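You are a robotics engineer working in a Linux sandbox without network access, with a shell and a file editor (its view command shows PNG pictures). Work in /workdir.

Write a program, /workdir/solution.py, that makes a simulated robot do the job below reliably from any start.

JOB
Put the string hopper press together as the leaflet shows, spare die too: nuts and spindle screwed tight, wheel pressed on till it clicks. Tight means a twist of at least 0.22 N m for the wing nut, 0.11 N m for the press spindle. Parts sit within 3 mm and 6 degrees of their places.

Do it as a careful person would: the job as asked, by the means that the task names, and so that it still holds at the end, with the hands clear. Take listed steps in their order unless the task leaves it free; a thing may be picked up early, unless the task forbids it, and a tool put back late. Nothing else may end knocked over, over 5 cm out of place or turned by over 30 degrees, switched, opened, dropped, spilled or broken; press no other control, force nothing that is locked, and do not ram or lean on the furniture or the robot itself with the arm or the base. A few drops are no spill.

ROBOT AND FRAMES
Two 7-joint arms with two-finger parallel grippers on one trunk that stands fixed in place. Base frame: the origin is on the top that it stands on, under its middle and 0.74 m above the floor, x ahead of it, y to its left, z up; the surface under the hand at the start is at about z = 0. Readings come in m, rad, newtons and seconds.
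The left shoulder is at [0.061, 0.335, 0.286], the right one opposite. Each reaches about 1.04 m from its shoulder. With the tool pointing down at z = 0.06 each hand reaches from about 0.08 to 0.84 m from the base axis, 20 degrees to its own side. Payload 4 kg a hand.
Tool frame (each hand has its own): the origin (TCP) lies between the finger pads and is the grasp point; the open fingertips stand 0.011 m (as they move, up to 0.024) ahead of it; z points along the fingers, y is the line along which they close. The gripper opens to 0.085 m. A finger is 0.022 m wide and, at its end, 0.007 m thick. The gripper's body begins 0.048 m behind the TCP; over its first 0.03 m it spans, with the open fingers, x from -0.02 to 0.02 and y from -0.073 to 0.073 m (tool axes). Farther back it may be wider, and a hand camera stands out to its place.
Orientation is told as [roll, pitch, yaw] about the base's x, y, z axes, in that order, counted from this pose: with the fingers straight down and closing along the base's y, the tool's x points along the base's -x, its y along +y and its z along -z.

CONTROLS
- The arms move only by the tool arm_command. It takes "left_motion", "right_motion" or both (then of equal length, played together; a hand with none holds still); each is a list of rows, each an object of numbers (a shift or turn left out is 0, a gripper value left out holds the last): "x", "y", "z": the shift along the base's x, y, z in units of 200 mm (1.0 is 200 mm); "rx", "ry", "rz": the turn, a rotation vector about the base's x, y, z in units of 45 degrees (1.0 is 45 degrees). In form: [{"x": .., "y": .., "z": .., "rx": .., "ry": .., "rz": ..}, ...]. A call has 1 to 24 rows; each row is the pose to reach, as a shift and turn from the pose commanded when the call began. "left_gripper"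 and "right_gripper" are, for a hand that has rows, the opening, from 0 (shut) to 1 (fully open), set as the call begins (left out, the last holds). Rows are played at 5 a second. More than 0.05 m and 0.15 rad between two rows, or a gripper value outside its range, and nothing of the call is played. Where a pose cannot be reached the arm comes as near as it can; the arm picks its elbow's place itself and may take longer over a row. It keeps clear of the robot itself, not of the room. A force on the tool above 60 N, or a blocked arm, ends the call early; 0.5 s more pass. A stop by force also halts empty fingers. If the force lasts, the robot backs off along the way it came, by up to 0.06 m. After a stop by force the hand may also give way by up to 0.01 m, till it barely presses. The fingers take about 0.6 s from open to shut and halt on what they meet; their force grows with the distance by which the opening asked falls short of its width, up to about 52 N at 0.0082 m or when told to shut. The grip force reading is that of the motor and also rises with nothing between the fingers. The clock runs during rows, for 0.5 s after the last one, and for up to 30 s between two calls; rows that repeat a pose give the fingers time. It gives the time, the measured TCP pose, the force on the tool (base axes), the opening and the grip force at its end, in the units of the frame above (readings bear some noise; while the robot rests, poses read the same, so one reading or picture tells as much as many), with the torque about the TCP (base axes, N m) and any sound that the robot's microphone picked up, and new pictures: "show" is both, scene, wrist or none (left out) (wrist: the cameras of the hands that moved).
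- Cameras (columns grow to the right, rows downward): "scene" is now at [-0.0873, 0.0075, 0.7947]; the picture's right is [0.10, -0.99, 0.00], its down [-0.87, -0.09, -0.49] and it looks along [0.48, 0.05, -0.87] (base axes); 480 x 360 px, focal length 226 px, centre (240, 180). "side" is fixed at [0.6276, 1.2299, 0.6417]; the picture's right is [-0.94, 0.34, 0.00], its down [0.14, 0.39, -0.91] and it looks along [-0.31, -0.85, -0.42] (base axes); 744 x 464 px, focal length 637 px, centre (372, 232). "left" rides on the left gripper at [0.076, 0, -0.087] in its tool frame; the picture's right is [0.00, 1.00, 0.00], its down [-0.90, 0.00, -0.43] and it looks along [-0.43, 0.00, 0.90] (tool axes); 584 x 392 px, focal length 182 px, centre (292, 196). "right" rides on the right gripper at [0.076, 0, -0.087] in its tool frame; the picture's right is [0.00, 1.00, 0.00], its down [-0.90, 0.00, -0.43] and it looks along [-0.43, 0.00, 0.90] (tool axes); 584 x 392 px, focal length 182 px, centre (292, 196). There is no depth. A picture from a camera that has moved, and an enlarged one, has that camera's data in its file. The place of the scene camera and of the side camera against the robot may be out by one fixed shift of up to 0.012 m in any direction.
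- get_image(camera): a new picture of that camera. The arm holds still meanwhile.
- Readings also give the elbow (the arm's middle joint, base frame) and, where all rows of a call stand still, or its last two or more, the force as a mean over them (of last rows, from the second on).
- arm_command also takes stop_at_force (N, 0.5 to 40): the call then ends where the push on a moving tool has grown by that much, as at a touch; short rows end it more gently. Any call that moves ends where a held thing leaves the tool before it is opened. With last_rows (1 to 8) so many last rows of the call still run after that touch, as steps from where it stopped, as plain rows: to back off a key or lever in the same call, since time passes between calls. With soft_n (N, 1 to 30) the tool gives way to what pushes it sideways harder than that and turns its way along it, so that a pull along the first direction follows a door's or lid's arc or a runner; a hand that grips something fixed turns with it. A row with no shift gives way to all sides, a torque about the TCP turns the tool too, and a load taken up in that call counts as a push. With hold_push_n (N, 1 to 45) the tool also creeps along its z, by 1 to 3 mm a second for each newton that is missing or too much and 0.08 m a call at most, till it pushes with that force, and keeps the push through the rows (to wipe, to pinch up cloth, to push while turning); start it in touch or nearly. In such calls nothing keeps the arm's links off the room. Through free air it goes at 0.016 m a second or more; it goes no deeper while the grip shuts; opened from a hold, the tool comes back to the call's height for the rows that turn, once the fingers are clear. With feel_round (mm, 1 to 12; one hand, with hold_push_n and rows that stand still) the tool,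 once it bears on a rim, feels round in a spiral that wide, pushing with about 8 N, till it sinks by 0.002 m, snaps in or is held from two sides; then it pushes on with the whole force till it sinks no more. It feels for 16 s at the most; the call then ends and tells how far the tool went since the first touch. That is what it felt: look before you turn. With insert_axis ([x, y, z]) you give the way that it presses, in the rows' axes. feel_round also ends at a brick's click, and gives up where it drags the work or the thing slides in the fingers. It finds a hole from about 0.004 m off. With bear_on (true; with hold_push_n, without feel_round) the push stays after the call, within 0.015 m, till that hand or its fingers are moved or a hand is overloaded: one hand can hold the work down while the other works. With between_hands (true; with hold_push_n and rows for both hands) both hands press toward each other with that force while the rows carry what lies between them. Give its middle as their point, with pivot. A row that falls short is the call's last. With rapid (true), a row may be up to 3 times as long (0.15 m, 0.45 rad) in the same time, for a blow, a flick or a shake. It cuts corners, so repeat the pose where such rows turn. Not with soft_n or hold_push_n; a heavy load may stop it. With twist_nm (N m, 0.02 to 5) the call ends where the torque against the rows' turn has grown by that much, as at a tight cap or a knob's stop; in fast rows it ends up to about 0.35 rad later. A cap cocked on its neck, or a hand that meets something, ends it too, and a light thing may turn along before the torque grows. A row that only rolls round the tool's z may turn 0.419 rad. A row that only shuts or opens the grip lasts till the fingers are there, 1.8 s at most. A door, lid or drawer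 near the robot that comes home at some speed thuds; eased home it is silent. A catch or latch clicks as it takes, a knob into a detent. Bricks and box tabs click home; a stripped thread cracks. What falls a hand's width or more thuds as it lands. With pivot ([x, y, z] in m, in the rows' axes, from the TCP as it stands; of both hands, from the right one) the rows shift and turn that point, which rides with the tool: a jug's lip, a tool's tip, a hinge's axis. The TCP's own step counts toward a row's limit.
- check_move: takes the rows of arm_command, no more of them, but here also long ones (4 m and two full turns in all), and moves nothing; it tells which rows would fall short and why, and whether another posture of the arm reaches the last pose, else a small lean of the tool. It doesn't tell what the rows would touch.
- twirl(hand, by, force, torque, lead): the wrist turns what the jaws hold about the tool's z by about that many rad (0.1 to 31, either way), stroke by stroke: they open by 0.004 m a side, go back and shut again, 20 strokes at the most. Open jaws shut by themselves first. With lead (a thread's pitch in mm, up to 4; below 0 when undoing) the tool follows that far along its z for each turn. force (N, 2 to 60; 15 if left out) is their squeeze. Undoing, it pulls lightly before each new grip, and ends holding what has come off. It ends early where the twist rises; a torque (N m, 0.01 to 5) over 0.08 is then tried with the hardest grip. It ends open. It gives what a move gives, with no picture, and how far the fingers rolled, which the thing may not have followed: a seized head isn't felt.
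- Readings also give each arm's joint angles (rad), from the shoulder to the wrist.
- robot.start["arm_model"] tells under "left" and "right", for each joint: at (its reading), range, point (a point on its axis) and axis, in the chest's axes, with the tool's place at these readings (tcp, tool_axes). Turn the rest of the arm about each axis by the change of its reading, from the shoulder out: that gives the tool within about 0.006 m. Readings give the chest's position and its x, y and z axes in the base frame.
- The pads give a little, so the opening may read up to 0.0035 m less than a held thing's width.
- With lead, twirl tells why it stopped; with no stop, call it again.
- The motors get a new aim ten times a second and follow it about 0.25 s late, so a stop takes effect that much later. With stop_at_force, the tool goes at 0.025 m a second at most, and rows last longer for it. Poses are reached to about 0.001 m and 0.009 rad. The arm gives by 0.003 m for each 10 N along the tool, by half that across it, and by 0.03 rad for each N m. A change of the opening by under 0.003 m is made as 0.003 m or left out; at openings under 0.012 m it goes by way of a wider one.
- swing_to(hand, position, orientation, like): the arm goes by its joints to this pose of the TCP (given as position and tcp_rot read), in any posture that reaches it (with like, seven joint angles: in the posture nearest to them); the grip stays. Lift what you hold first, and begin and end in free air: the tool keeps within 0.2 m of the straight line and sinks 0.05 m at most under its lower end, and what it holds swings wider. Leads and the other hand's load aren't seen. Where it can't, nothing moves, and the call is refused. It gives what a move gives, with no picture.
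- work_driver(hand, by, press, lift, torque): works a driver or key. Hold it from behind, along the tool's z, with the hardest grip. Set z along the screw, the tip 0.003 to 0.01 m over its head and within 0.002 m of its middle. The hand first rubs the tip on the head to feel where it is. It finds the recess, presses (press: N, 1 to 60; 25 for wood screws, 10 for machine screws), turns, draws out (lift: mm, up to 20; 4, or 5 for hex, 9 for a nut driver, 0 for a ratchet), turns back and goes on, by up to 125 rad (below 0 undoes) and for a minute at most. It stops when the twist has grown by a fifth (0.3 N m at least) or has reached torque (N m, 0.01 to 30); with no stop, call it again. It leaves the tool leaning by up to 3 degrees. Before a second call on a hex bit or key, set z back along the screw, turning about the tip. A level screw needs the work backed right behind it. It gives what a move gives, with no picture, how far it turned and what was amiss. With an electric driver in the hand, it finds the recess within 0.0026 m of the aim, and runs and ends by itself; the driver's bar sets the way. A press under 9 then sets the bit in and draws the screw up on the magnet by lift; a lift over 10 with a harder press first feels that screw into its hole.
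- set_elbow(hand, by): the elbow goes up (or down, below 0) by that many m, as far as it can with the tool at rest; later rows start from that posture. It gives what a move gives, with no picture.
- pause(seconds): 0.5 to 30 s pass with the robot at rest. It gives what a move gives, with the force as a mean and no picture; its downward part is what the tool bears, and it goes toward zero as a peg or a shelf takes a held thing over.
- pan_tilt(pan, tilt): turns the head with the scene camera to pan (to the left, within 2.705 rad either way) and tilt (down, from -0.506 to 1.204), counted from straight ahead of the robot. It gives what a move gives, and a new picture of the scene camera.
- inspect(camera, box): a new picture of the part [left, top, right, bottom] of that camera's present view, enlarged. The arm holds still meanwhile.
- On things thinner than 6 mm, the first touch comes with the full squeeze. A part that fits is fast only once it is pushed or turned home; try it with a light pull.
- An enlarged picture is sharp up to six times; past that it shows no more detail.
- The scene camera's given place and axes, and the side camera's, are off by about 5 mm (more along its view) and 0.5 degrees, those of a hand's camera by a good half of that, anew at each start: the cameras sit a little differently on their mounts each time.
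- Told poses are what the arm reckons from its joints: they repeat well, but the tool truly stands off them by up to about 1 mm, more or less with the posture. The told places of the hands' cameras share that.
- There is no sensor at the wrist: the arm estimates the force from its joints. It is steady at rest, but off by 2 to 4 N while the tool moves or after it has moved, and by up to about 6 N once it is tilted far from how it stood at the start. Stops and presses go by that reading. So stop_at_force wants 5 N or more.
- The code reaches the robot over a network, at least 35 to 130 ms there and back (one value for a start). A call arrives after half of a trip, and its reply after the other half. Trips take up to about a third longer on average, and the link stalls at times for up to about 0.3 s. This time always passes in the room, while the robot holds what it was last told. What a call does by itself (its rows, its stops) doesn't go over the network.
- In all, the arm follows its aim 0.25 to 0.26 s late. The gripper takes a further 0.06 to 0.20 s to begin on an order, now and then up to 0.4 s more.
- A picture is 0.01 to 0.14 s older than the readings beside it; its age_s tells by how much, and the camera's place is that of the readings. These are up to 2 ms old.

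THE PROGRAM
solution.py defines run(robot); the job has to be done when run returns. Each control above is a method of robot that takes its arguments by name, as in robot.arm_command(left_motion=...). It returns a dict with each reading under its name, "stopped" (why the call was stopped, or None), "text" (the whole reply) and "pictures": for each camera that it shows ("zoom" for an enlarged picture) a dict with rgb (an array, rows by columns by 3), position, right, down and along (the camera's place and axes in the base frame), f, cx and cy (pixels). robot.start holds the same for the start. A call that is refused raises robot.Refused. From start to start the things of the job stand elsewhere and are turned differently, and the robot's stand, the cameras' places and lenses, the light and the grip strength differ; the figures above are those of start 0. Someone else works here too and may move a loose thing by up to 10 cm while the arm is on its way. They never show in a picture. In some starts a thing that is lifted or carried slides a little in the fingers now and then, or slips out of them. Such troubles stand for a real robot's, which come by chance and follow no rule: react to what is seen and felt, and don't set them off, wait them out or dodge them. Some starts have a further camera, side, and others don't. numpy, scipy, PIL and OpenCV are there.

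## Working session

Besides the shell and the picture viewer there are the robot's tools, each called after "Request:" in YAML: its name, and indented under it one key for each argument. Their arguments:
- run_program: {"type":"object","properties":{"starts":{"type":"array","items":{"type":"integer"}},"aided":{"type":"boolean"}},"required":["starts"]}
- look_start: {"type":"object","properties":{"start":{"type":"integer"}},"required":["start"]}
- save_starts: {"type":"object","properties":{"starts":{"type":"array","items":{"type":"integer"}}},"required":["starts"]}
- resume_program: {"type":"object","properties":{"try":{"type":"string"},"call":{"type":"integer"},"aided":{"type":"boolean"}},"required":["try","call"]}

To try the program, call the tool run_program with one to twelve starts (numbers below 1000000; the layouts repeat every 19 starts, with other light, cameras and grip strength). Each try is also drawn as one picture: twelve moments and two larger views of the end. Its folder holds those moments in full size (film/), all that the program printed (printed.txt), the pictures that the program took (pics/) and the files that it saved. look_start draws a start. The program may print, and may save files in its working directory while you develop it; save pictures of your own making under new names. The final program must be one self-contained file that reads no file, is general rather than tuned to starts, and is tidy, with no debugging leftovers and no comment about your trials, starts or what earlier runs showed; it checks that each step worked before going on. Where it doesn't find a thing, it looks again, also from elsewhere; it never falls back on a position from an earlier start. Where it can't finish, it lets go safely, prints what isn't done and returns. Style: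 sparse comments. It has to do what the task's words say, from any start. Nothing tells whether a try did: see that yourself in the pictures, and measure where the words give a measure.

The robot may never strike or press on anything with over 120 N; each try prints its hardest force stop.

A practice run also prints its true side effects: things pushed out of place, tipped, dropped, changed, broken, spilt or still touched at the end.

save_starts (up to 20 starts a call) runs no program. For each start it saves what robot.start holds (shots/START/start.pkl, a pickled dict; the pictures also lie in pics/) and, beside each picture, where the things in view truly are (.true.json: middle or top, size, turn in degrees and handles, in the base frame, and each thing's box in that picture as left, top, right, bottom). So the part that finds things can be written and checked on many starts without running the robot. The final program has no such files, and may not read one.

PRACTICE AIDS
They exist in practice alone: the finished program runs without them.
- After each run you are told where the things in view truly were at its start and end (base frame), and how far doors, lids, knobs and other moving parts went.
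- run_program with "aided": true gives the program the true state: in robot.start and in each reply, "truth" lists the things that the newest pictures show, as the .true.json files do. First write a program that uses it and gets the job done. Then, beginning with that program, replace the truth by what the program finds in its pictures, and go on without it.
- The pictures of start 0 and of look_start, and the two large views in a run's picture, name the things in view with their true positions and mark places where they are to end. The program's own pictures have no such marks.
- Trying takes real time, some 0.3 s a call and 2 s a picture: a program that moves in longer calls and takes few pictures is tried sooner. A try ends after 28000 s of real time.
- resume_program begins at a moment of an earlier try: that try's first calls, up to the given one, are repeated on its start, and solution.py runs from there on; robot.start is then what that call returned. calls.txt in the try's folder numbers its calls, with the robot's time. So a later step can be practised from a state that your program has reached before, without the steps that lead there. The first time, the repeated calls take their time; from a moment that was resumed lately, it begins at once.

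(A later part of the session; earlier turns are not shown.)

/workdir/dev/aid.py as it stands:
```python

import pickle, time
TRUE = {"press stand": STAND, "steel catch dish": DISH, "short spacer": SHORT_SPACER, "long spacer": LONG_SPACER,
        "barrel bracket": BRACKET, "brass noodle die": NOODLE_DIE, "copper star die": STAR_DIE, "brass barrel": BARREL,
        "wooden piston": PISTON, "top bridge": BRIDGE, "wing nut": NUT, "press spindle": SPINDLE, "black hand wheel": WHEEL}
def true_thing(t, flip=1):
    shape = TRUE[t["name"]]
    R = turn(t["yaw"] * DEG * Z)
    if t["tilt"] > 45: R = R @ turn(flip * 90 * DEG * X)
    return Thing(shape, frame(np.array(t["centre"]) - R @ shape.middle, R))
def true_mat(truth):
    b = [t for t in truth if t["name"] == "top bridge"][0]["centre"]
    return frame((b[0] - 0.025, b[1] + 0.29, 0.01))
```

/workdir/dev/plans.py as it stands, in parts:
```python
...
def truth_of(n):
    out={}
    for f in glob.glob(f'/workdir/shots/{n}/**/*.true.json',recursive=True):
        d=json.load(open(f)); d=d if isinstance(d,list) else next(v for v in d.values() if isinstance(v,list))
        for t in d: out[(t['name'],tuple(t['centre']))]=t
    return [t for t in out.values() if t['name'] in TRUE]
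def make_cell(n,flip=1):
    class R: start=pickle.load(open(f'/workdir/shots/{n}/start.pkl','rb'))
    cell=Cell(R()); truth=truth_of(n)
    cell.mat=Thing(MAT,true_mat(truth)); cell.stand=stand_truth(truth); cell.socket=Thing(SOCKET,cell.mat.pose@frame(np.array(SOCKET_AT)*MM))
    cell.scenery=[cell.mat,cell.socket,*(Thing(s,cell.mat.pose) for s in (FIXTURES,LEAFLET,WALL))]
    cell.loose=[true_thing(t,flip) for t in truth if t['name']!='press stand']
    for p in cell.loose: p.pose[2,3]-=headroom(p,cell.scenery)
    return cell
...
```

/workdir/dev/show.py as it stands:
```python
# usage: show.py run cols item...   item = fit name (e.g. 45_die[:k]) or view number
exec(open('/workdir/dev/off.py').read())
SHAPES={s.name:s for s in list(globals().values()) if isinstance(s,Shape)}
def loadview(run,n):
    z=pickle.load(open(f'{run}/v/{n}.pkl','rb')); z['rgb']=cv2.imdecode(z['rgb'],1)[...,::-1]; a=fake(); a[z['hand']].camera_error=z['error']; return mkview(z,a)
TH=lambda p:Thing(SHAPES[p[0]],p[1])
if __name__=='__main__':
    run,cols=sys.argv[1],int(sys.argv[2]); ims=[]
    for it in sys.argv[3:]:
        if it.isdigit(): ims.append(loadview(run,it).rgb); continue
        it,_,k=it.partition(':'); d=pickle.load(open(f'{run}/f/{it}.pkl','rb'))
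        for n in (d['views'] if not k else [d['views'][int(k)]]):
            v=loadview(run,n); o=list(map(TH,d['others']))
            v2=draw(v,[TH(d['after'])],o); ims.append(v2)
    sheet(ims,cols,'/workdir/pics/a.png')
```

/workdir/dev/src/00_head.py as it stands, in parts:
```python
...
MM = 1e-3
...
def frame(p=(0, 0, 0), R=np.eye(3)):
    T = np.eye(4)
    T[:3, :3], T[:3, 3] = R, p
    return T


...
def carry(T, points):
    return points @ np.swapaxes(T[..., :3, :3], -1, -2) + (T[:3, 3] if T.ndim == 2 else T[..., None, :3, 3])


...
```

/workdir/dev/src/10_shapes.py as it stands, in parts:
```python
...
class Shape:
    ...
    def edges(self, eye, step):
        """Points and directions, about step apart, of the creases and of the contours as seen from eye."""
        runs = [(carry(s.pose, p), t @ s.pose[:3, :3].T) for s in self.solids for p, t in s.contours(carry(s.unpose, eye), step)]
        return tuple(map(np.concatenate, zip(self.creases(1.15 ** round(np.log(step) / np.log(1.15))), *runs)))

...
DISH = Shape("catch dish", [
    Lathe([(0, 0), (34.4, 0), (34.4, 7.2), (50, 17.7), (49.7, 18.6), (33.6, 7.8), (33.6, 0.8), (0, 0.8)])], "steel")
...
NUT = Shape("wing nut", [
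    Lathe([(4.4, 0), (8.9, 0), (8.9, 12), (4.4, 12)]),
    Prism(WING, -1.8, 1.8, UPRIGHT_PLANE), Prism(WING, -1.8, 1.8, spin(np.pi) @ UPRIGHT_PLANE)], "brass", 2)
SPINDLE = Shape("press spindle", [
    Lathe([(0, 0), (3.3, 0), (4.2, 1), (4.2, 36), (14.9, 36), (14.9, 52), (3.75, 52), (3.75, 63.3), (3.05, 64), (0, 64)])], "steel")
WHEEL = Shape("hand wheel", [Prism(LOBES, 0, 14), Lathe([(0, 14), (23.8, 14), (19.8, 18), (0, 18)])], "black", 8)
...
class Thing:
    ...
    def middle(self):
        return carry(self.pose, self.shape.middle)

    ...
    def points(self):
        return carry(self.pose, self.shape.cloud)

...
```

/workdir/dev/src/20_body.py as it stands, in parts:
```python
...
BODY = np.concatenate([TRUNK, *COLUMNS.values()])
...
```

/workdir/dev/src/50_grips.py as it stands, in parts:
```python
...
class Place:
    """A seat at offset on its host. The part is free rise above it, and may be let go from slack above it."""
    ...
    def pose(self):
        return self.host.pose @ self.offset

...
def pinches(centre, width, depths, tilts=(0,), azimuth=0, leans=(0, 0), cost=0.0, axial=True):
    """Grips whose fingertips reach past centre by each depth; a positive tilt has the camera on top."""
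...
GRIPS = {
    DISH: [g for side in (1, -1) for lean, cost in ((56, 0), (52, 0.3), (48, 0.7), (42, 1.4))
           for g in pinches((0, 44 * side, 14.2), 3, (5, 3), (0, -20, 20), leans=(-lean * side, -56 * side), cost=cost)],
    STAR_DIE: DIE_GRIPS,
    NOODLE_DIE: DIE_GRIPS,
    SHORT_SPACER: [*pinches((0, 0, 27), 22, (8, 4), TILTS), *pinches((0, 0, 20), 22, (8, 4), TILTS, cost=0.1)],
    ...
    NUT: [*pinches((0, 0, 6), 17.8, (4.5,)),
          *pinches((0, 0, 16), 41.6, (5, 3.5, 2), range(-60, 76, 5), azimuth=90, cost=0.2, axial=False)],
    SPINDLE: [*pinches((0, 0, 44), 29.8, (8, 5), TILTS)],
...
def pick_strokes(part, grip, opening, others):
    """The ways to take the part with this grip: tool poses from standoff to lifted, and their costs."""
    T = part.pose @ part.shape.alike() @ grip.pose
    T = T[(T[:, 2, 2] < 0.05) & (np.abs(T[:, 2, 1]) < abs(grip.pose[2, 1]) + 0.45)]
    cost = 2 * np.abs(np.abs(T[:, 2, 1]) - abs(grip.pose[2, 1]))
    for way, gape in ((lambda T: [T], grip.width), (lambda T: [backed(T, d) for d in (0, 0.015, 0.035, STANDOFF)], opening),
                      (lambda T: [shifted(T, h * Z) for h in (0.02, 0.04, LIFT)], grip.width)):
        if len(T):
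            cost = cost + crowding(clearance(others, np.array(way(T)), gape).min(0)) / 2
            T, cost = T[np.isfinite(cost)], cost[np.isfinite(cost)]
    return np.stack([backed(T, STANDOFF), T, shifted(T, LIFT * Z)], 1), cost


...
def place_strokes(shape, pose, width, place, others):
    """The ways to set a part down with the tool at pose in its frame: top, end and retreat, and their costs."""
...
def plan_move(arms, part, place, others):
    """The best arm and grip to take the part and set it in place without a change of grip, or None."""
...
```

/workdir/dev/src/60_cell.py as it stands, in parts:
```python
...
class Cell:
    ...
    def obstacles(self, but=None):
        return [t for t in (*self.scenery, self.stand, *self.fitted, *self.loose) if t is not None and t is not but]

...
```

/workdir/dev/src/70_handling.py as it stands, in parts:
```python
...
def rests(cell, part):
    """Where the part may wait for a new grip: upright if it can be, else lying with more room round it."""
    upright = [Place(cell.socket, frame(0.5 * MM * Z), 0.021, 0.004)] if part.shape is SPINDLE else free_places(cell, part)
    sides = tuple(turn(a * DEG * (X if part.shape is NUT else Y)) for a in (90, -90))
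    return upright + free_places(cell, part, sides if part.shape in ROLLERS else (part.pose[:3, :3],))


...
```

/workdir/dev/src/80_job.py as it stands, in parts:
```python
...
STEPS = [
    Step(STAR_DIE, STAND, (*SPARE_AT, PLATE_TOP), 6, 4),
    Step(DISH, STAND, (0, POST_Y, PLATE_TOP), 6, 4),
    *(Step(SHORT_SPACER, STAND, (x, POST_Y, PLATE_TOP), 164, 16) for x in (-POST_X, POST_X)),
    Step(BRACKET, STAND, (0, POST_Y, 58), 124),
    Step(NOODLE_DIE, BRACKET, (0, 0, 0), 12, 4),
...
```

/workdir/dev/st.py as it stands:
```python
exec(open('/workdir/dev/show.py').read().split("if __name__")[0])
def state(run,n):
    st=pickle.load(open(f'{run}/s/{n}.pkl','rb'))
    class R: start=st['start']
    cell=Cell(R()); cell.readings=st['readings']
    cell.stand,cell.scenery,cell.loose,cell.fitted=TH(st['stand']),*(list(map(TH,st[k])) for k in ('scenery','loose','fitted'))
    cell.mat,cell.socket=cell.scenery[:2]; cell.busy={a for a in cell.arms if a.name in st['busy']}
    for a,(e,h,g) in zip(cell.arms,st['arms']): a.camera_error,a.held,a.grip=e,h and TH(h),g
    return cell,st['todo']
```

```bash
cd /workdir; python3 dev/show.py runs/015_start3 2 106_stand 40_die && cp pics/a.png pics/b1.png; python3 dev/show.py runs/015_start5 2 120_stand; cp pics/a.png pics/b2.png;  python3 dev/show.py runs/015_start7 2 104_stand; cp pics/a.png pics/b3.png; python3 -c "
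from PIL import Image
ims=[Image.open(f'/workdir/pics/b{i}.png') for i in (1,2,3)]
print([i.size for i in ims])
W=ims[0].size[0];H=ims[0].size[1]
o=Image.new('RGB',(W,2*H)); o.paste(ims[0],(0,0)); o.paste(ims[1].crop((0,0,W//2,H)),(0,H)); o.paste(ims[2].crop((0,0,W//2,H)),(W//2,H)); o.save('/workdir/pics/a.png')"
```

```text
[(1168, 392), (1168, 392), (1168, 392)]
```

View /workdir/pics/a.png

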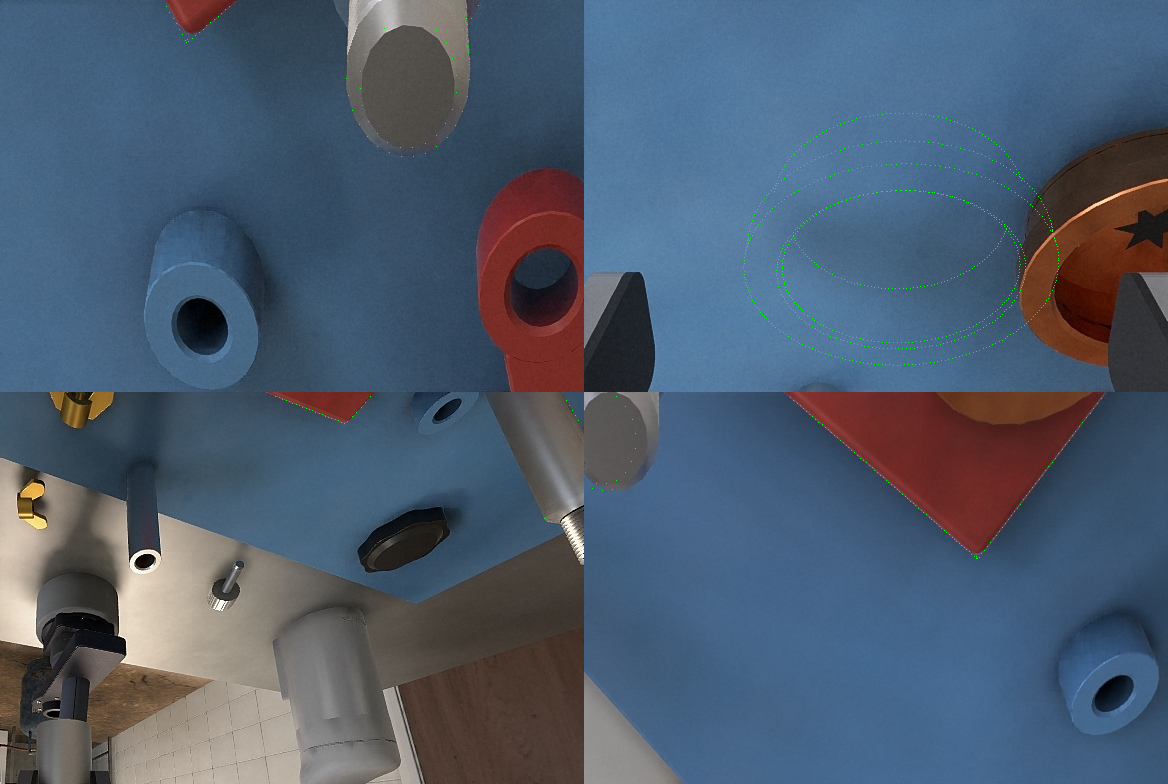

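```bash
cd /workdir; ls runs/015_start2/s; tail -5 runs/015_start2/calls.txt; cat > /tmp/p1.py <<'E'
exec(open('/workdir/dev/st.py').read())
cell,todo=state('runs/015_start2',288)
for p in cell.loose: print(p.shape.name,p.middle,p.pose[:3,:3].round(2).tolist(), p.points[:,2].min())
step=STEPS[11]
place=Place(cell.stand,frame(np.array(step.at)*MM),step.rise*MM,0,True,1.65)
for part in [p for p in cell.loose if p.shape is NUT]:
    others=cell.obstacles(part)
    for grip in GRIPS[NUT]:
        picks,c=pick_strokes(part,grip,min(grip.width+.009,.085),others)
        r=rests(cell,part)[0]
        puts,pc=place_strokes(NUT,grip.shut,grip.width,r,others)
        if len(picks) or len(puts): print(grip.pose[:3,2].round(2),(grip.pose[:3,3]*1e3).round(1),len(picks),len(puts))
    for r in rests(cell,part):
        pl=plan_move(cell.arms,part,r,others); print(r.pose[:3,3],pl and pl.cost)
E
python3 /tmp/p1.py
```

```text
107.pkl
128.pkl
152.pkl
176.pkl
198.pkl
221.pkl
242.pkl
264.pkl
288.pkl
33.pkl
60.pkl
84.pkl
284 426.1 s arm_command
285 428.5 s arm_command
286 429.4 s arm_command
287 432.4 s arm_command
288 432.6 s inspect
hand wheel [ 0.183 -0.149  0.017] [[0.05, 0.95, -0.31], [-1.0, 0.05, 0.0], [0.02, 0.31, 0.95]] -0.0009100900971064987
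wing nut [ 0.321 -0.391  0.019] [[0.82, 0.26, 0.51], [0.49, 0.16, -0.86], [-0.31, 0.95, -0.0]] 0.010115249284949354
wing nut [ 0.236 -0.259  0.019] [[0.87, 0.25, -0.42], [-0.4, -0.12, -0.91], [-0.28, 0.96, -0.0]] 0.009870660790206492
press spindle [ 0.304 -0.286  0.025] [[-1.0, 0.0, -0.09], [-0.09, 0.0, 1.0], [0.0, 1.0, -0.0]] 0.009809621945507586
[ 0.  0. -1.] [ 0.   0.  25.9] 0 24
[ 0.    0.82 -0.57] [ -0.  -14.3  26. ] 0 10
[ 0.    0.82 -0.57] [ -0.  -15.5  26.9] 0 10
[ 0.    0.82 -0.57] [ -0.  -16.8  27.7] 0 10
[ 0.    0.77 -0.64] [ -0.  -13.4  27.2] 0 16
[ 0.    0.77 -0.64] [ -0.  -14.5  28.2] 0 16
[ 0.    0.77 -0.64] [ -0.  -15.7  29.2] 0 16
[ 0.    0.71 -0.71] [ -0.  -12.4  28.4] 0 19
[ 0.    0.71 -0.71] [ -0.  -13.4  29.4] 0 19
[ 0.    0.71 -0.71] [ -0.  -14.5  30.5] 0 19
[ 0.    0.64 -0.77] [ -0.  -11.2  29.4] 0 20
[ 0.    0.64 -0.77] [ -0.  -12.2  30.5] 0 20
[ 0.    0.64 -0.77] [ -0.  -13.2  31.7] 0 20
[ 0.    0.57 -0.82] [ -0.  -10.   30.3] 0 21
[ 0.    0.57 -0.82] [ -0.  -10.9  31.5] 0 21
[ 0.    0.57 -0.82] [ -0.  -11.7  32.8] 0 21
[ 0.    0.5  -0.87] [-0.  -8.7 31.1] 0 22
[ 0.    0.5  -0.87] [-0.  -9.5 32.4] 0 22
[ 0.    0.5  -0.87] [ -0.  -10.2  33.7] 0 22
[ 0.    0.42 -0.91] [-0.  -7.4 31.8] 0 24
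[ 0.    0.42 -0.91] [-0.  -8.  33.2] 0 24
[ 0.    0.42 -0.91] [-0.  -8.7 34.6] 0 24
[ 0.    0.34 -0.94] [-0.  -6.  32.4] 0 24
[ 0.    0.34 -0.94] [-0.  -6.5 33.8] 0 24
[ 0.    0.34 -0.94] [-0.  -7.  35.2] 0 24
[ 0.    0.26 -0.97] [-0.  -4.5 32.9] 0 24
[ 0.    0.26 -0.97] [-0.  -4.9 34.3] 0 24
[ 0.    0.26 -0.97] [-0.  -5.3 35.8] 0 24
[ 0.    0.17 -0.98] [-0.  -3.  33.2] 0 24
[ 0.    0.17 -0.98] [-0.  -3.3 34.7] 0 24
[ 0.    0.17 -0.98] [-0.  -3.6 36.2] 0 24
[ 0.    0.09 -1.  ] [-0.  -1.5 33.4] 0 24
[ 0.    0.09 -1.  ] [-0.  -1.7 34.9] 0 24
[ 0.    0.09 -1.  ] [-0.  -1.8 36.4] 0 24
[ 0.  0. -1.] [ 0.   0.  33.5] 0 24
[ 0.  0. -1.] [ 0.  0. 35.] 0 24
[ 0.  0. -1.] [ 0.   0.  36.5] 0 24
[-0.   -0.09 -1.  ] [ 0.   1.5 33.4] 0 24
[-0.   -0.09 -1.  ] [ 0.   1.7 34.9] 0 24
[-0.   -0.09 -1.  ] [ 0.   1.8 36.4] 0 24
[-0.   -0.17 -0.98] [ 0.   3.  33.2] 0 24
[-0.   -0.17 -0.98] [ 0.   3.3 34.7] 0 24
[-0.   -0.17 -0.98] [ 0.   3.6 36.2] 0 24
[-0.   -0.26 -0.97] [ 0.   4.5 32.9] 0 24
[-0.   -0.26 -0.97] [ 0.   4.9 34.3] 0 24
[-0.   -0.26 -0.97] [ 0.   5.3 35.8] 0 24
[-0.   -0.34 -0.94] [ 0.   6.  32.4] 0 24
[-0.   -0.34 -0.94] [ 0.   6.5 33.8] 0 24
[-0.   -0.34 -0.94] [ 0.   7.  35.2] 0 24
[-0.   -0.42 -0.91] [ 0.   7.4 31.8] 0 24
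[-0.   -0.42 -0.91] [ 0.   8.  33.2] 0 24
[-0.   -0.42 -0.91] [ 0.   8.7 34.6] 0 24
[-0.   -0.5  -0.87] [ 0.   8.7 31.1] 0 22
[-0.   -0.5  -0.87] [ 0.   9.5 32.4] 0 22
[-0.   -0.5  -0.87] [ 0.  10.2 33.7] 0 22
[-0.   -0.57 -0.82] [ 0.  10.  30.3] 0 21
[-0.   -0.57 -0.82] [ 0.  10.9 31.5] 0 21
[-0.   -0.57 -0.82] [ 0.  11.7 32.8] 0 21
[-0.   -0.64 -0.77] [ 0.  11.2 29.4] 0 21
[-0.   -0.64 -0.77] [ 0.  12.2 30.5] 0 21
[-0.   -0.64 -0.77] [ 0.  13.2 31.7] 0 21
[-0.   -0.71 -0.71] [ 0.  12.4 28.4] 0 21
[-0.   -0.71 -0.71] [ 0.  13.4 29.4] 0 21
[-0.   -0.71 -0.71] [ 0.  14.5 30.5] 0 21
[-0.   -0.77 -0.64] [ 0.  13.4 27.2] 0 21
[-0.   -0.77 -0.64] [ 0.  14.5 28.2] 0 21
[-0.   -0.77 -0.64] [ 0.  15.7 29.2] 0 21
[-0.   -0.82 -0.57] [ 0.  14.3 26. ] 0 21
[-0.   -0.82 -0.57] [ 0.  15.5 26.9] 0 21
[-0.   -0.82 -0.57] [ 0.  16.8 27.7] 0 21
[-0.   -0.87 -0.5 ] [ 0.  15.1 24.7] 0 19
[-0.   -0.87 -0.5 ] [ 0.  16.4 25.5] 0 19
[-0.   -0.87 -0.5 ] [ 0.  17.7 26.2] 0 19
[-0.   -0.91 -0.42] [ 0.  15.8 23.4] 0 17
[-0.   -0.91 -0.42] [ 0.  17.2 24. ] 0 17
[-0.   -0.91 -0.42] [ 0.  18.6 24.7] 0 17
[-0.   -0.94 -0.34] [ 0.  16.4 22. ] 0 8
[-0.   -0.94 -0.34] [ 0.  17.8 22.5] 0 9
[-0.   -0.94 -0.34] [ 0.  19.2 23. ] 0 10
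[ 0.29  -0.435  0.01 ] None
[ 0.23  -0.395  0.01 ] None
[ 0.37  -0.435  0.01 ] None
[ 0.39  -0.215  0.01 ] None
[ 0.29  -0.435  0.01 ] None
[ 0.23  -0.395  0.01 ] None
[ 0.37  -0.435  0.01 ] None
[ 0.39  -0.215  0.01 ] None
[ 0.  0. -1.] [ 0.   0.  25.9] 0 24
[ 0.    0.82 -0.57] [ -0.  -14.3  26. ] 0 4
[ 0.    0.82 -0.57] [ -0.  -15.5  26.9] 0 6
[ 0.    0.82 -0.57] [ -0.  -16.8  27.7] 0 6
[ 0.    0.77 -0.64] [ -0.  -13.4  27.2] 0 14
[ 0.    0.77 -0.64] [ -0.  -14.5  28.2] 0 14
[ 0.    0.77 -0.64] [ -0.  -15.7  29.2] 0 14
[ 0.    0.71 -0.71] [ -0.  -12.4  28.4] 0 16
[ 0.    0.71 -0.71] [ -0.  -13.4  29.4] 0 16
[ 0.    0.71 -0.71] [ -0.  -14.5  30.5] 0 17
[ 0.    0.64 -0.77] [ -0.  -11.2  29.4] 0 18
[ 0.    0.64 -0.77] [ -0.  -12.2  30.5] 0 18
[ 0.    0.64 -0.77] [ -0.  -13.2  31.7] 0 18
[ 0.    0.57 -0.82] [ -0.  -10.   30.3] 0 18
[ 0.    0.57 -0.82] [ -0.  -10.9  31.5] 0 18
[ 0.    0.57 -0.82] [ -0.  -11.7  32.8] 0 18
[ 0.    0.5  -0.87] [-0.  -8.7 31.1] 0 18
[ 0.    0.5  -0.87] [-0.  -9.5 32.4] 0 18
[ 0.    0.5  -0.87] [ -0.  -10.2  33.7] 0 18
[ 0.    0.42 -0.91] [-0.  -7.4 31.8] 0 18
[ 0.    0.42 -0.91] [-0.  -8.  33.2] 0 18
[ 0.    0.42 -0.91] [-0.  -8.7 34.6] 0 18
[ 0.    0.34 -0.94] [-0.  -6.  32.4] 0 18
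[ 0.    0.34 -0.94] [-0.  -6.5 33.8] 0 18
[ 0.    0.34 -0.94] [-0.  -7.  35.2] 0 18
[ 0.    0.26 -0.97] [-0.  -4.5 32.9] 0 18
[ 0.    0.26 -0.97] [-0.  -4.9 34.3] 0 18
[ 0.    0.26 -0.97] [-0.  -5.3 35.8] 0 18
[ 0.    0.17 -0.98] [-0.  -3.  33.2] 0 18
[ 0.    0.17 -0.98] [-0.  -3.3 34.7] 0 18
[ 0.    0.17 -0.98] [-0.  -3.6 36.2] 0 18
[ 0.    0.09 -1.  ] [-0.  -1.5 33.4] 0 22
[ 0.    0.09 -1.  ] [-0.  -1.7 34.9] 0 22
[ 0.    0.09 -1.  ] [-0.  -1.8 36.4] 0 22
[ 0.  0. -1.] [ 0.   0.  33.5] 0 24
[ 0.  0. -1.] [ 0.  0. 35.] 0 24
[ 0.  0. -1.] [ 0.   0.  36.5] 0 24
[-0.   -0.09 -1.  ] [ 0.   1.5 33.4] 0 24
[-0.   -0.09 -1.  ] [ 0.   1.7 34.9] 0 24
[-0.   -0.09 -1.  ] [ 0.   1.8 36.4] 0 24
[-0.   -0.17 -0.98] [ 0.   3.  33.2] 0 24
[-0.   -0.17 -0.98] [ 0.   3.3 34.7] 0 24
[-0.   -0.17 -0.98] [ 0.   3.6 36.2] 0 24
[-0.   -0.26 -0.97] [ 0.   4.5 32.9] 0 22
[-0.   -0.26 -0.97] [ 0.   4.9 34.3] 0 22
[-0.   -0.26 -0.97] [ 0.   5.3 35.8] 0 22
[-0.   -0.34 -0.94] [ 0.   6.  32.4] 0 20
[-0.   -0.34 -0.94] [ 0.   6.5 33.8] 0 20
[-0.   -0.34 -0.94] [ 0.   7.  35.2] 0 20
[-0.   -0.42 -0.91] [ 0.   7.4 31.8] 0 19
[-0.   -0.42 -0.91] [ 0.   8.  33.2] 0 19
[-0.   -0.42 -0.91] [ 0.   8.7 34.6] 0 19
[-0.   -0.5  -0.87] [ 0.   8.7 31.1] 0 19
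[-0.   -0.5  -0.87] [ 0.   9.5 32.4] 0 19
[-0.   -0.5  -0.87] [ 0.  10.2 33.7] 0 19
[-0.   -0.57 -0.82] [ 0.  10.  30.3] 0 18
[-0.   -0.57 -0.82] [ 0.  10.9 31.5] 0 18
[-0.   -0.57 -0.82] [ 0.  11.7 32.8] 0 18
[-0.   -0.64 -0.77] [ 0.  11.2 29.4] 0 18
[-0.   -0.64 -0.77] [ 0.  12.2 30.5] 0 18
[-0.   -0.64 -0.77] [ 0.  13.2 31.7] 0 18
[-0.   -0.71 -0.71] [ 0.  12.4 28.4] 0 18
[-0.   -0.71 -0.71] [ 0.  13.4 29.4] 0 18
[-0.   -0.71 -0.71] [ 0.  14.5 30.5] 0 18
[-0.   -0.77 -0.64] [ 0.  13.4 27.2] 0 18
[-0.   -0.77 -0.64] [ 0.  14.5 28.2] 0 18
[-0.   -0.77 -0.64] [ 0.  15.7 29.2] 0 18
[-0.   -0.82 -0.57] [ 0.  14.3 26. ] 0 16
[-0.   -0.82 -0.57] [ 0.  15.5 26.9] 0 16
[-0.   -0.82 -0.57] [ 0.  16.8 27.7] 0 16
[-0.   -0.87 -0.5 ] [ 0.  15.1 24.7] 0 15
[-0.   -0.87 -0.5 ] [ 0.  16.4 25.5] 0 15
[-0.   -0.87 -0.5 ] [ 0.  17.7 26.2] 0 16
[-0.   -0.91 -0.42] [ 0.  15.8 23.4] 0 13
[-0.   -0.91 -0.42] [ 0.  17.2 24. ] 0 13
[-0.   -0.91 -0.42] [ 0.  18.6 24.7] 0 13
[-0.   -0.94 -0.34] [ 0.  16.4 22. ] 0 1
[-0.   -0.94 -0.34] [ 0.  17.8 22.5] 0 1
[-0.   -0.94 -0.34] [ 0.  19.2 23. ] 0 2
[ 0.23  -0.355  0.01 ] None
[ 0.23  -0.435  0.01 ] None
[ 0.39  -0.215  0.01 ] None
[0.43  0.185 0.01 ] None
[ 0.23  -0.355  0.01 ] None
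[ 0.23  -0.435  0.01 ] None
[ 0.39  -0.215  0.01 ] None
[0.43  0.185 0.01 ] None
```

```bash
cd /workdir; python3 - <<'E'
import re
p='dev/src/50_grips.py'; s=open(p).read()
s=s.replace("""          *pinches((0, 0, 16), 41.6, (5, 3.5, 2), range(-60, 76, 5), azimuth=90, cost=0.2, axial=False)],""",
"""          *pinches((0, 0, 16), 41.6, (5, 3.5, 2), range(-60, 76, 5), azimuth=90, cost=0.2, axial=False),
          *(g for lean in (90, -90) for g in pinches((0, 0, 10.7), 21.4, (5, 4), (-10, 0, 10), leans=(lean, lean), axial=False))],""")
s=s.replace("""    T = T[(T[:, 2, 2] < 0.05) & (np.abs(T[:, 2, 1]) < abs(grip.pose[2, 1]) + 0.45)]
    cost = 2 * np.abs(np.abs(T[:, 2, 1]) - abs(grip.pose[2, 1]))
""","""    slant = abs(grip.pose[2, 1]) if part.shape is DISH else 0
    T = T[(T[:, 2, 2] < 0.05) & (np.abs(T[:, 2, 1]) < slant + 0.45)]
    cost = 2 * np.abs(np.abs(T[:, 2, 1]) - slant)
""")
open(p,'w').write(s)
E
cat > /tmp/p1.py <<'E'
exec(open('/workdir/dev/plans.py').read().split("import os")[0])
for n in range(19):
    cell=make_cell(n); out=[]
    cell.loose=[p for p in cell.loose if p.shape in (NUT,SPINDLE,WHEEL)]
    for part in [p for p in cell.loose if p.shape is NUT]:
        others=cell.obstacles(part)
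        r=rests(cell,part)[0]; k=[0,0,0]
        for grip in GRIPS[NUT][1:-12]:
            picks,c=pick_strokes(part,grip,min(grip.width+.009,.085),others)
            puts,pc=place_strokes(NUT,grip.shut,grip.width,r,others)
            k[0]+=len(picks)>0; k[1]+=len(puts)>0; k[2]+=len(picks)*len(puts)>0
        pl=[plan_move(cell.arms,part,r,others) for r in rests(cell,part)]
        print(n,(part.middle*1e3).round(1),part.pose[2,:3].round(2),k,[p and round(p.cost,1) for p in pl])
E
python3 /tmp/p1.py
```

```text
0 [ 215.  -369.    18.9] [0. 1. 0.] [0, 78, 0] [None, None, None, None, np.float64(2.7), np.float64(2.4), np.float64(2.9), np.float64(2.4)]
0 [ 233.  -131.    18.9] [0. 1. 0.] [7, 72, 5] [np.float64(3.4), np.float64(3.7), np.float64(3.8), np.float64(3.6), np.float64(1.5), np.float64(1.6), np.float64(2.7), np.float64(1.4)]
1 [ 148.  -223.     8.9] [0. 1. 0.] [0, 78, 0] [None, None, None, None, np.float64(1.2), np.float64(2.0), np.float64(1.5), np.float64(1.6)]
1 [ 167.  -169.     8.9] [0. 1. 0.] [0, 78, 0] [None, None, None, None, None, None, None, None]
2 [ 235.  -258.    18.9] [0. 1. 0.] [16, 78, 11] [None, None, None, None, np.float64(1.9), np.float64(4.7), np.float64(1.4), np.float64(1.6)]
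2 [ 321.  -390.    18.9] [0. 1. 0.] [16, 78, 11] [np.float64(3.7), np.float64(3.6), np.float64(3.7), np.float64(3.9), np.float64(2.1), np.float64(2.6), np.float64(1.6), np.float64(1.8)]
3 [184.    3.   11.9] [0. 1. 0.] [0, 78, 0] [None, None, None, None, None, None, None, None]
3 [ 224.  -298.    18.9] [0. 1. 0.] [16, 78, 11] [None, None, None, None, np.float64(2.0), np.float64(1.9), np.float64(2.7), np.float64(1.7)]
4 [193.  125.   18.9] [0. 1. 0.] [8, 78, 5] [None, None, np.float64(4.2), None, np.float64(2.5), np.float64(1.9), np.float64(1.0), np.float64(2.4)]
4 [ 201.  -171.    18.9] [0. 1. 0.] [16, 78, 11] [np.float64(3.5), np.float64(3.5), np.float64(3.5), np.float64(3.6), np.float64(1.6), np.float64(2.5), np.float64(1.8), np.float64(1.6)]
5 [197.   72.   18.9] [0. 1. 0.] [0, 72, 0] [None, None, None, None, np.float64(1.5), np.float64(2.2), np.float64(1.7), np.float64(1.8)]
5 [112.   81.    8.9] [0. 1. 0.] [0, 78, 0] [None, None, None, None, np.float64(3.0), np.float64(1.9), np.float64(2.5), np.float64(2.5)]
6 [207.   60.   18.9] [0. 1. 0.] [11, 78, 6] [np.float64(3.9), np.float64(4.6), np.float64(4.2), np.float64(3.8), np.float64(1.9), np.float64(1.8), np.float64(1.8), np.float64(2.7)]
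6 [ 255.  -119.    18.9] [0. 1. 0.] [12, 78, 7] [np.float64(3.9), np.float64(3.7), np.float64(4.0), np.float64(3.8), np.float64(1.3), np.float64(2.4), np.float64(1.3), np.float64(1.6)]
7 [ 182.  -103.    11.9] [0. 1. 0.] [0, 78, 0] [None, None, None, None, None, None, None, None]
7 [ 267.  -238.    18.9] [0. 1. 0.] [16, 72, 7] [np.float64(3.3), np.float64(3.5), np.float64(3.6), np.float64(3.3), np.float64(1.7), np.float64(2.1), np.float64(1.7), np.float64(2.1)]
8 [229.  -39.   18.9] [0. 1. 0.] [16, 78, 11] [np.float64(3.4), np.float64(3.5), np.float64(3.6), np.float64(3.7), np.float64(1.9), np.float64(1.3), np.float64(1.4), np.float64(1.9)]
8 [ 155.  -176.     8.9] [0. 1. 0.] [4, 78, 2] [None, None, None, None, np.float64(1.8), np.float64(2.0), np.float64(1.3), np.float64(1.4)]
9 [ 148.  -335.    18.9] [0. 1. 0.] [0, 78, 0] [None, None, None, None, None, None, None, None]
9 [  92.  -112.     8.9] [0. 1. 0.] [16, 78, 11] [np.float64(4.2), np.float64(4.1), np.float64(4.2), np.float64(3.9), np.float64(2.8), np.float64(2.9), np.float64(2.0), np.float64(1.6)]
10 [ 208.  -122.    18.9] [0. 1. 0.] [10, 78, 5] [np.float64(3.4), np.float64(4.0), np.float64(4.0), np.float64(3.9), np.float64(2.3), np.float64(1.4), np.float64(2.3), np.float64(1.7)]
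10 [ 234.  -251.    18.9] [0. 1. 0.] [16, 78, 11] [np.float64(3.5), np.float64(3.7), np.float64(3.5), np.float64(3.7), np.float64(2.3), np.float64(1.6), np.float64(2.6), np.float64(1.6)]
11 [ 257.  -411.    18.9] [0. 1. 0.] [14, 78, 9] [np.float64(4.1), np.float64(4.2), np.float64(4.1), np.float64(4.2), np.float64(3.0), np.float64(3.0), np.float64(3.7), np.float64(3.1)]
11 [ 148.  -232.     8.9] [0. 1. 0.] [15, 72, 6] [np.float64(3.3), np.float64(3.5), np.float64(3.4), np.float64(3.4), np.float64(1.8), np.float64(2.1), np.float64(1.8), np.float64(1.9)]
12 [150.   34.    8.9] [0. 1. 0.] [14, 78, 9] [np.float64(3.9), np.float64(4.0), np.float64(4.1), np.float64(4.0), np.float64(2.0), np.float64(1.9), np.float64(1.8), np.float64(2.2)]
12 [ 233.  -169.    18.9] [0. 1. 0.] [16, 78, 11] [np.float64(3.5), np.float64(3.5), np.float64(3.6), np.float64(3.6), np.float64(2.9), np.float64(2.3), np.float64(1.6), np.float64(1.6)]
13 [ 242.  -210.    18.9] [0. 1. 0.] [16, 78, 11] [None, None, None, None, np.float64(2.5), np.float64(2.0), np.float64(2.1), np.float64(2.3)]
13 [290.  -94.   18.9] [0. 1. 0.] [16, 72, 7] [np.float64(3.7), np.float64(3.6), np.float64(3.4), np.float64(3.6), np.float64(1.3), np.float64(1.6), np.float64(1.8), np.float64(2.1)]
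14 [ 196.  -212.    18.9] [0. 1. 0.] [16, 78, 11] [np.float64(3.5), np.float64(3.3), np.float64(3.2), np.float64(3.5), np.float64(1.1), np.float64(2.0), np.float64(1.5), np.float64(1.5)]
14 [ 282.  -280.    18.9] [0. 1. 0.] [16, 75, 8] [np.float64(3.9), np.float64(3.9), np.float64(3.8), np.float64(4.0), np.float64(1.7), np.float64(2.0), np.float64(2.2), np.float64(1.7)]
15 [ 199.  -189.    18.9] [0. 1. 0.] [16, 78, 11] [np.float64(5.4), np.float64(4.9), np.float64(5.5), np.float64(5.4), np.float64(4.7), np.float64(1.8), np.float64(1.4), np.float64(1.4)]
15 [ 171.  -312.     8.9] [0. 1. 0.] [0, 78, 0] [None, None, None, None, None, None, None, None]
16 [ 273.  -328.    18.9] [0. 1. 0.] [16, 78, 11] [np.float64(3.7), np.float64(3.7), np.float64(3.7), np.float64(3.7), np.float64(3.2), np.float64(3.1), np.float64(3.1), np.float64(3.2)]
16 [140.    6.    8.9] [0. 1. 0.] [0, 78, 0] [None, None, None, None, None, None, None, None]
17 [ 161.  -255.     8.9] [0. 1. 0.] [0, 78, 0] [None, None, None, None, np.float64(3.2), np.float64(2.9), np.float64(3.6), np.float64(2.4)]
17 [ 166.  -132.     8.9] [0. 1. 0.] [0, 78, 0] [None, None, None, None, np.float64(2.4), np.float64(1.6), np.float64(1.8), np.float64(2.3)]
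18 [ 147.  -287.    18.9] [0. 1. 0.] [0, 78, 0] [None, None, None, None, np.float64(3.0), np.float64(3.5), np.float64(3.2), np.float64(2.6)]
18 [ 189.  -204.    18.9] [0. 1. 0.] [0, 78, 0] [None, None, None, None, np.float64(2.3), np.float64(1.3), np.float64(1.5), np.float64(2.5)]
```

```bash
cd /workdir; cat > /tmp/p2.py <<'E'
exec(open('/workdir/dev/plans.py').read().split("import os")[0])
ims=[]
for n,x in [(0,215),(1,148),(1,167),(3,184),(5,197),(5,112),(7,182),(9,148),(15,171),(16,140),(17,161),(17,166),(18,147),(18,189),(13,242),(8,155)]:
    cell=make_cell(n)
    part=[p for p in cell.loose if p.shape is NUT and abs(p.middle[0]*1e3-x)<2][0]
    im=np.full((300,300,3),255,np.uint8)
    def px(p): q=(p-part.middle)*1e3*1.5; return np.round(np.c_[150-q[:,1],150-q[:,0]]).astype(int)
    for t in [*cell.scenery,cell.stand,*[p for p in cell.loose if p.shape in (NUT,SPINDLE,WHEEL)]]:
        P=carry(t.pose,t.shape.edges(np.array([0,0,5.]),0.001)[0])
        for u,v in px(P): 
            if 0<=u<300 and 0<=v<300: im[v,u]=(200,0,0) if t is part else (0,0,0)
    for b in BODY:
        if b[2]<0.1: cv2.circle(im,tuple(map(int,px(b[None,:3])[0])),int(b[3]*1500),(0,0,255))
    tr=[t for t in truth_of(n) if t['name']=='wing nut' and abs(t['centre'][0]*1e3-x)<8][0]
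    cv2.putText(im,f"{n} {x} z{tr['centre'][2]} {tr.get('tilt','')}",(5,15),0,0.5,(0,100,0)); cv2.rectangle(im,(0,0),(299,299),(0,0,0)); ims.append(im)
    if n in (3,7,15): print(tr)
cv2.imwrite('/workdir/pics/a.png',np.concatenate([np.concatenate(ims[i:i+4],1) for i in range(0,16,4)])[...,::-1])
E
python3 /tmp/p2.py; cat dev/aid.py
```

```text
{'name': 'wing nut', 'centre': [0.184, 0.003, 0.009], 'size': [0.042, 0.018, 0.023], 'yaw': 49.0, 'tilt': 85, 'foot_top_z': [-0.008, 0.026], 'box': [183, 0, 192, 10]}
{'name': 'wing nut', 'centre': [0.182, -0.103, 0.009], 'size': [0.042, 0.018, 0.023], 'yaw': 7.0, 'tilt': 88, 'foot_top_z': [-0.007, 0.025], 'box': [55, 0, 80, 27]}
{'name': 'wing nut', 'centre': [0.171, -0.312, 0.009], 'size': [0.042, 0.018, 0.023], 'yaw': -55.0, 'tilt': 90, 'foot_top_z': [-0.007, 0.024]}

import pickle, time
TRUE = {"press stand": STAND, "steel catch dish": DISH, "short spacer": SHORT_SPACER, "long spacer": LONG_SPACER,
        "barrel bracket": BRACKET, "brass noodle die": NOODLE_DIE, "copper star die": STAR_DIE, "brass barrel": BARREL,
        "wooden piston": PISTON, "top bridge": BRIDGE, "wing nut": NUT, "press spindle": SPINDLE, "black hand wheel": WHEEL}
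def true_thing(t, flip=1):
    shape = TRUE[t["name"]]
    R = turn(t["yaw"] * DEG * Z)
    if t["tilt"] > 45: R = R @ turn(flip * 90 * DEG * X)
    return Thing(shape, frame(np.array(t["centre"]) - R @ shape.middle, R))
def true_mat(truth):
    b = [t for t in truth if t["name"] == "top bridge"][0]["centre"]
    return frame((b[0] - 0.025, b[1] + 0.29, 0.01))
```

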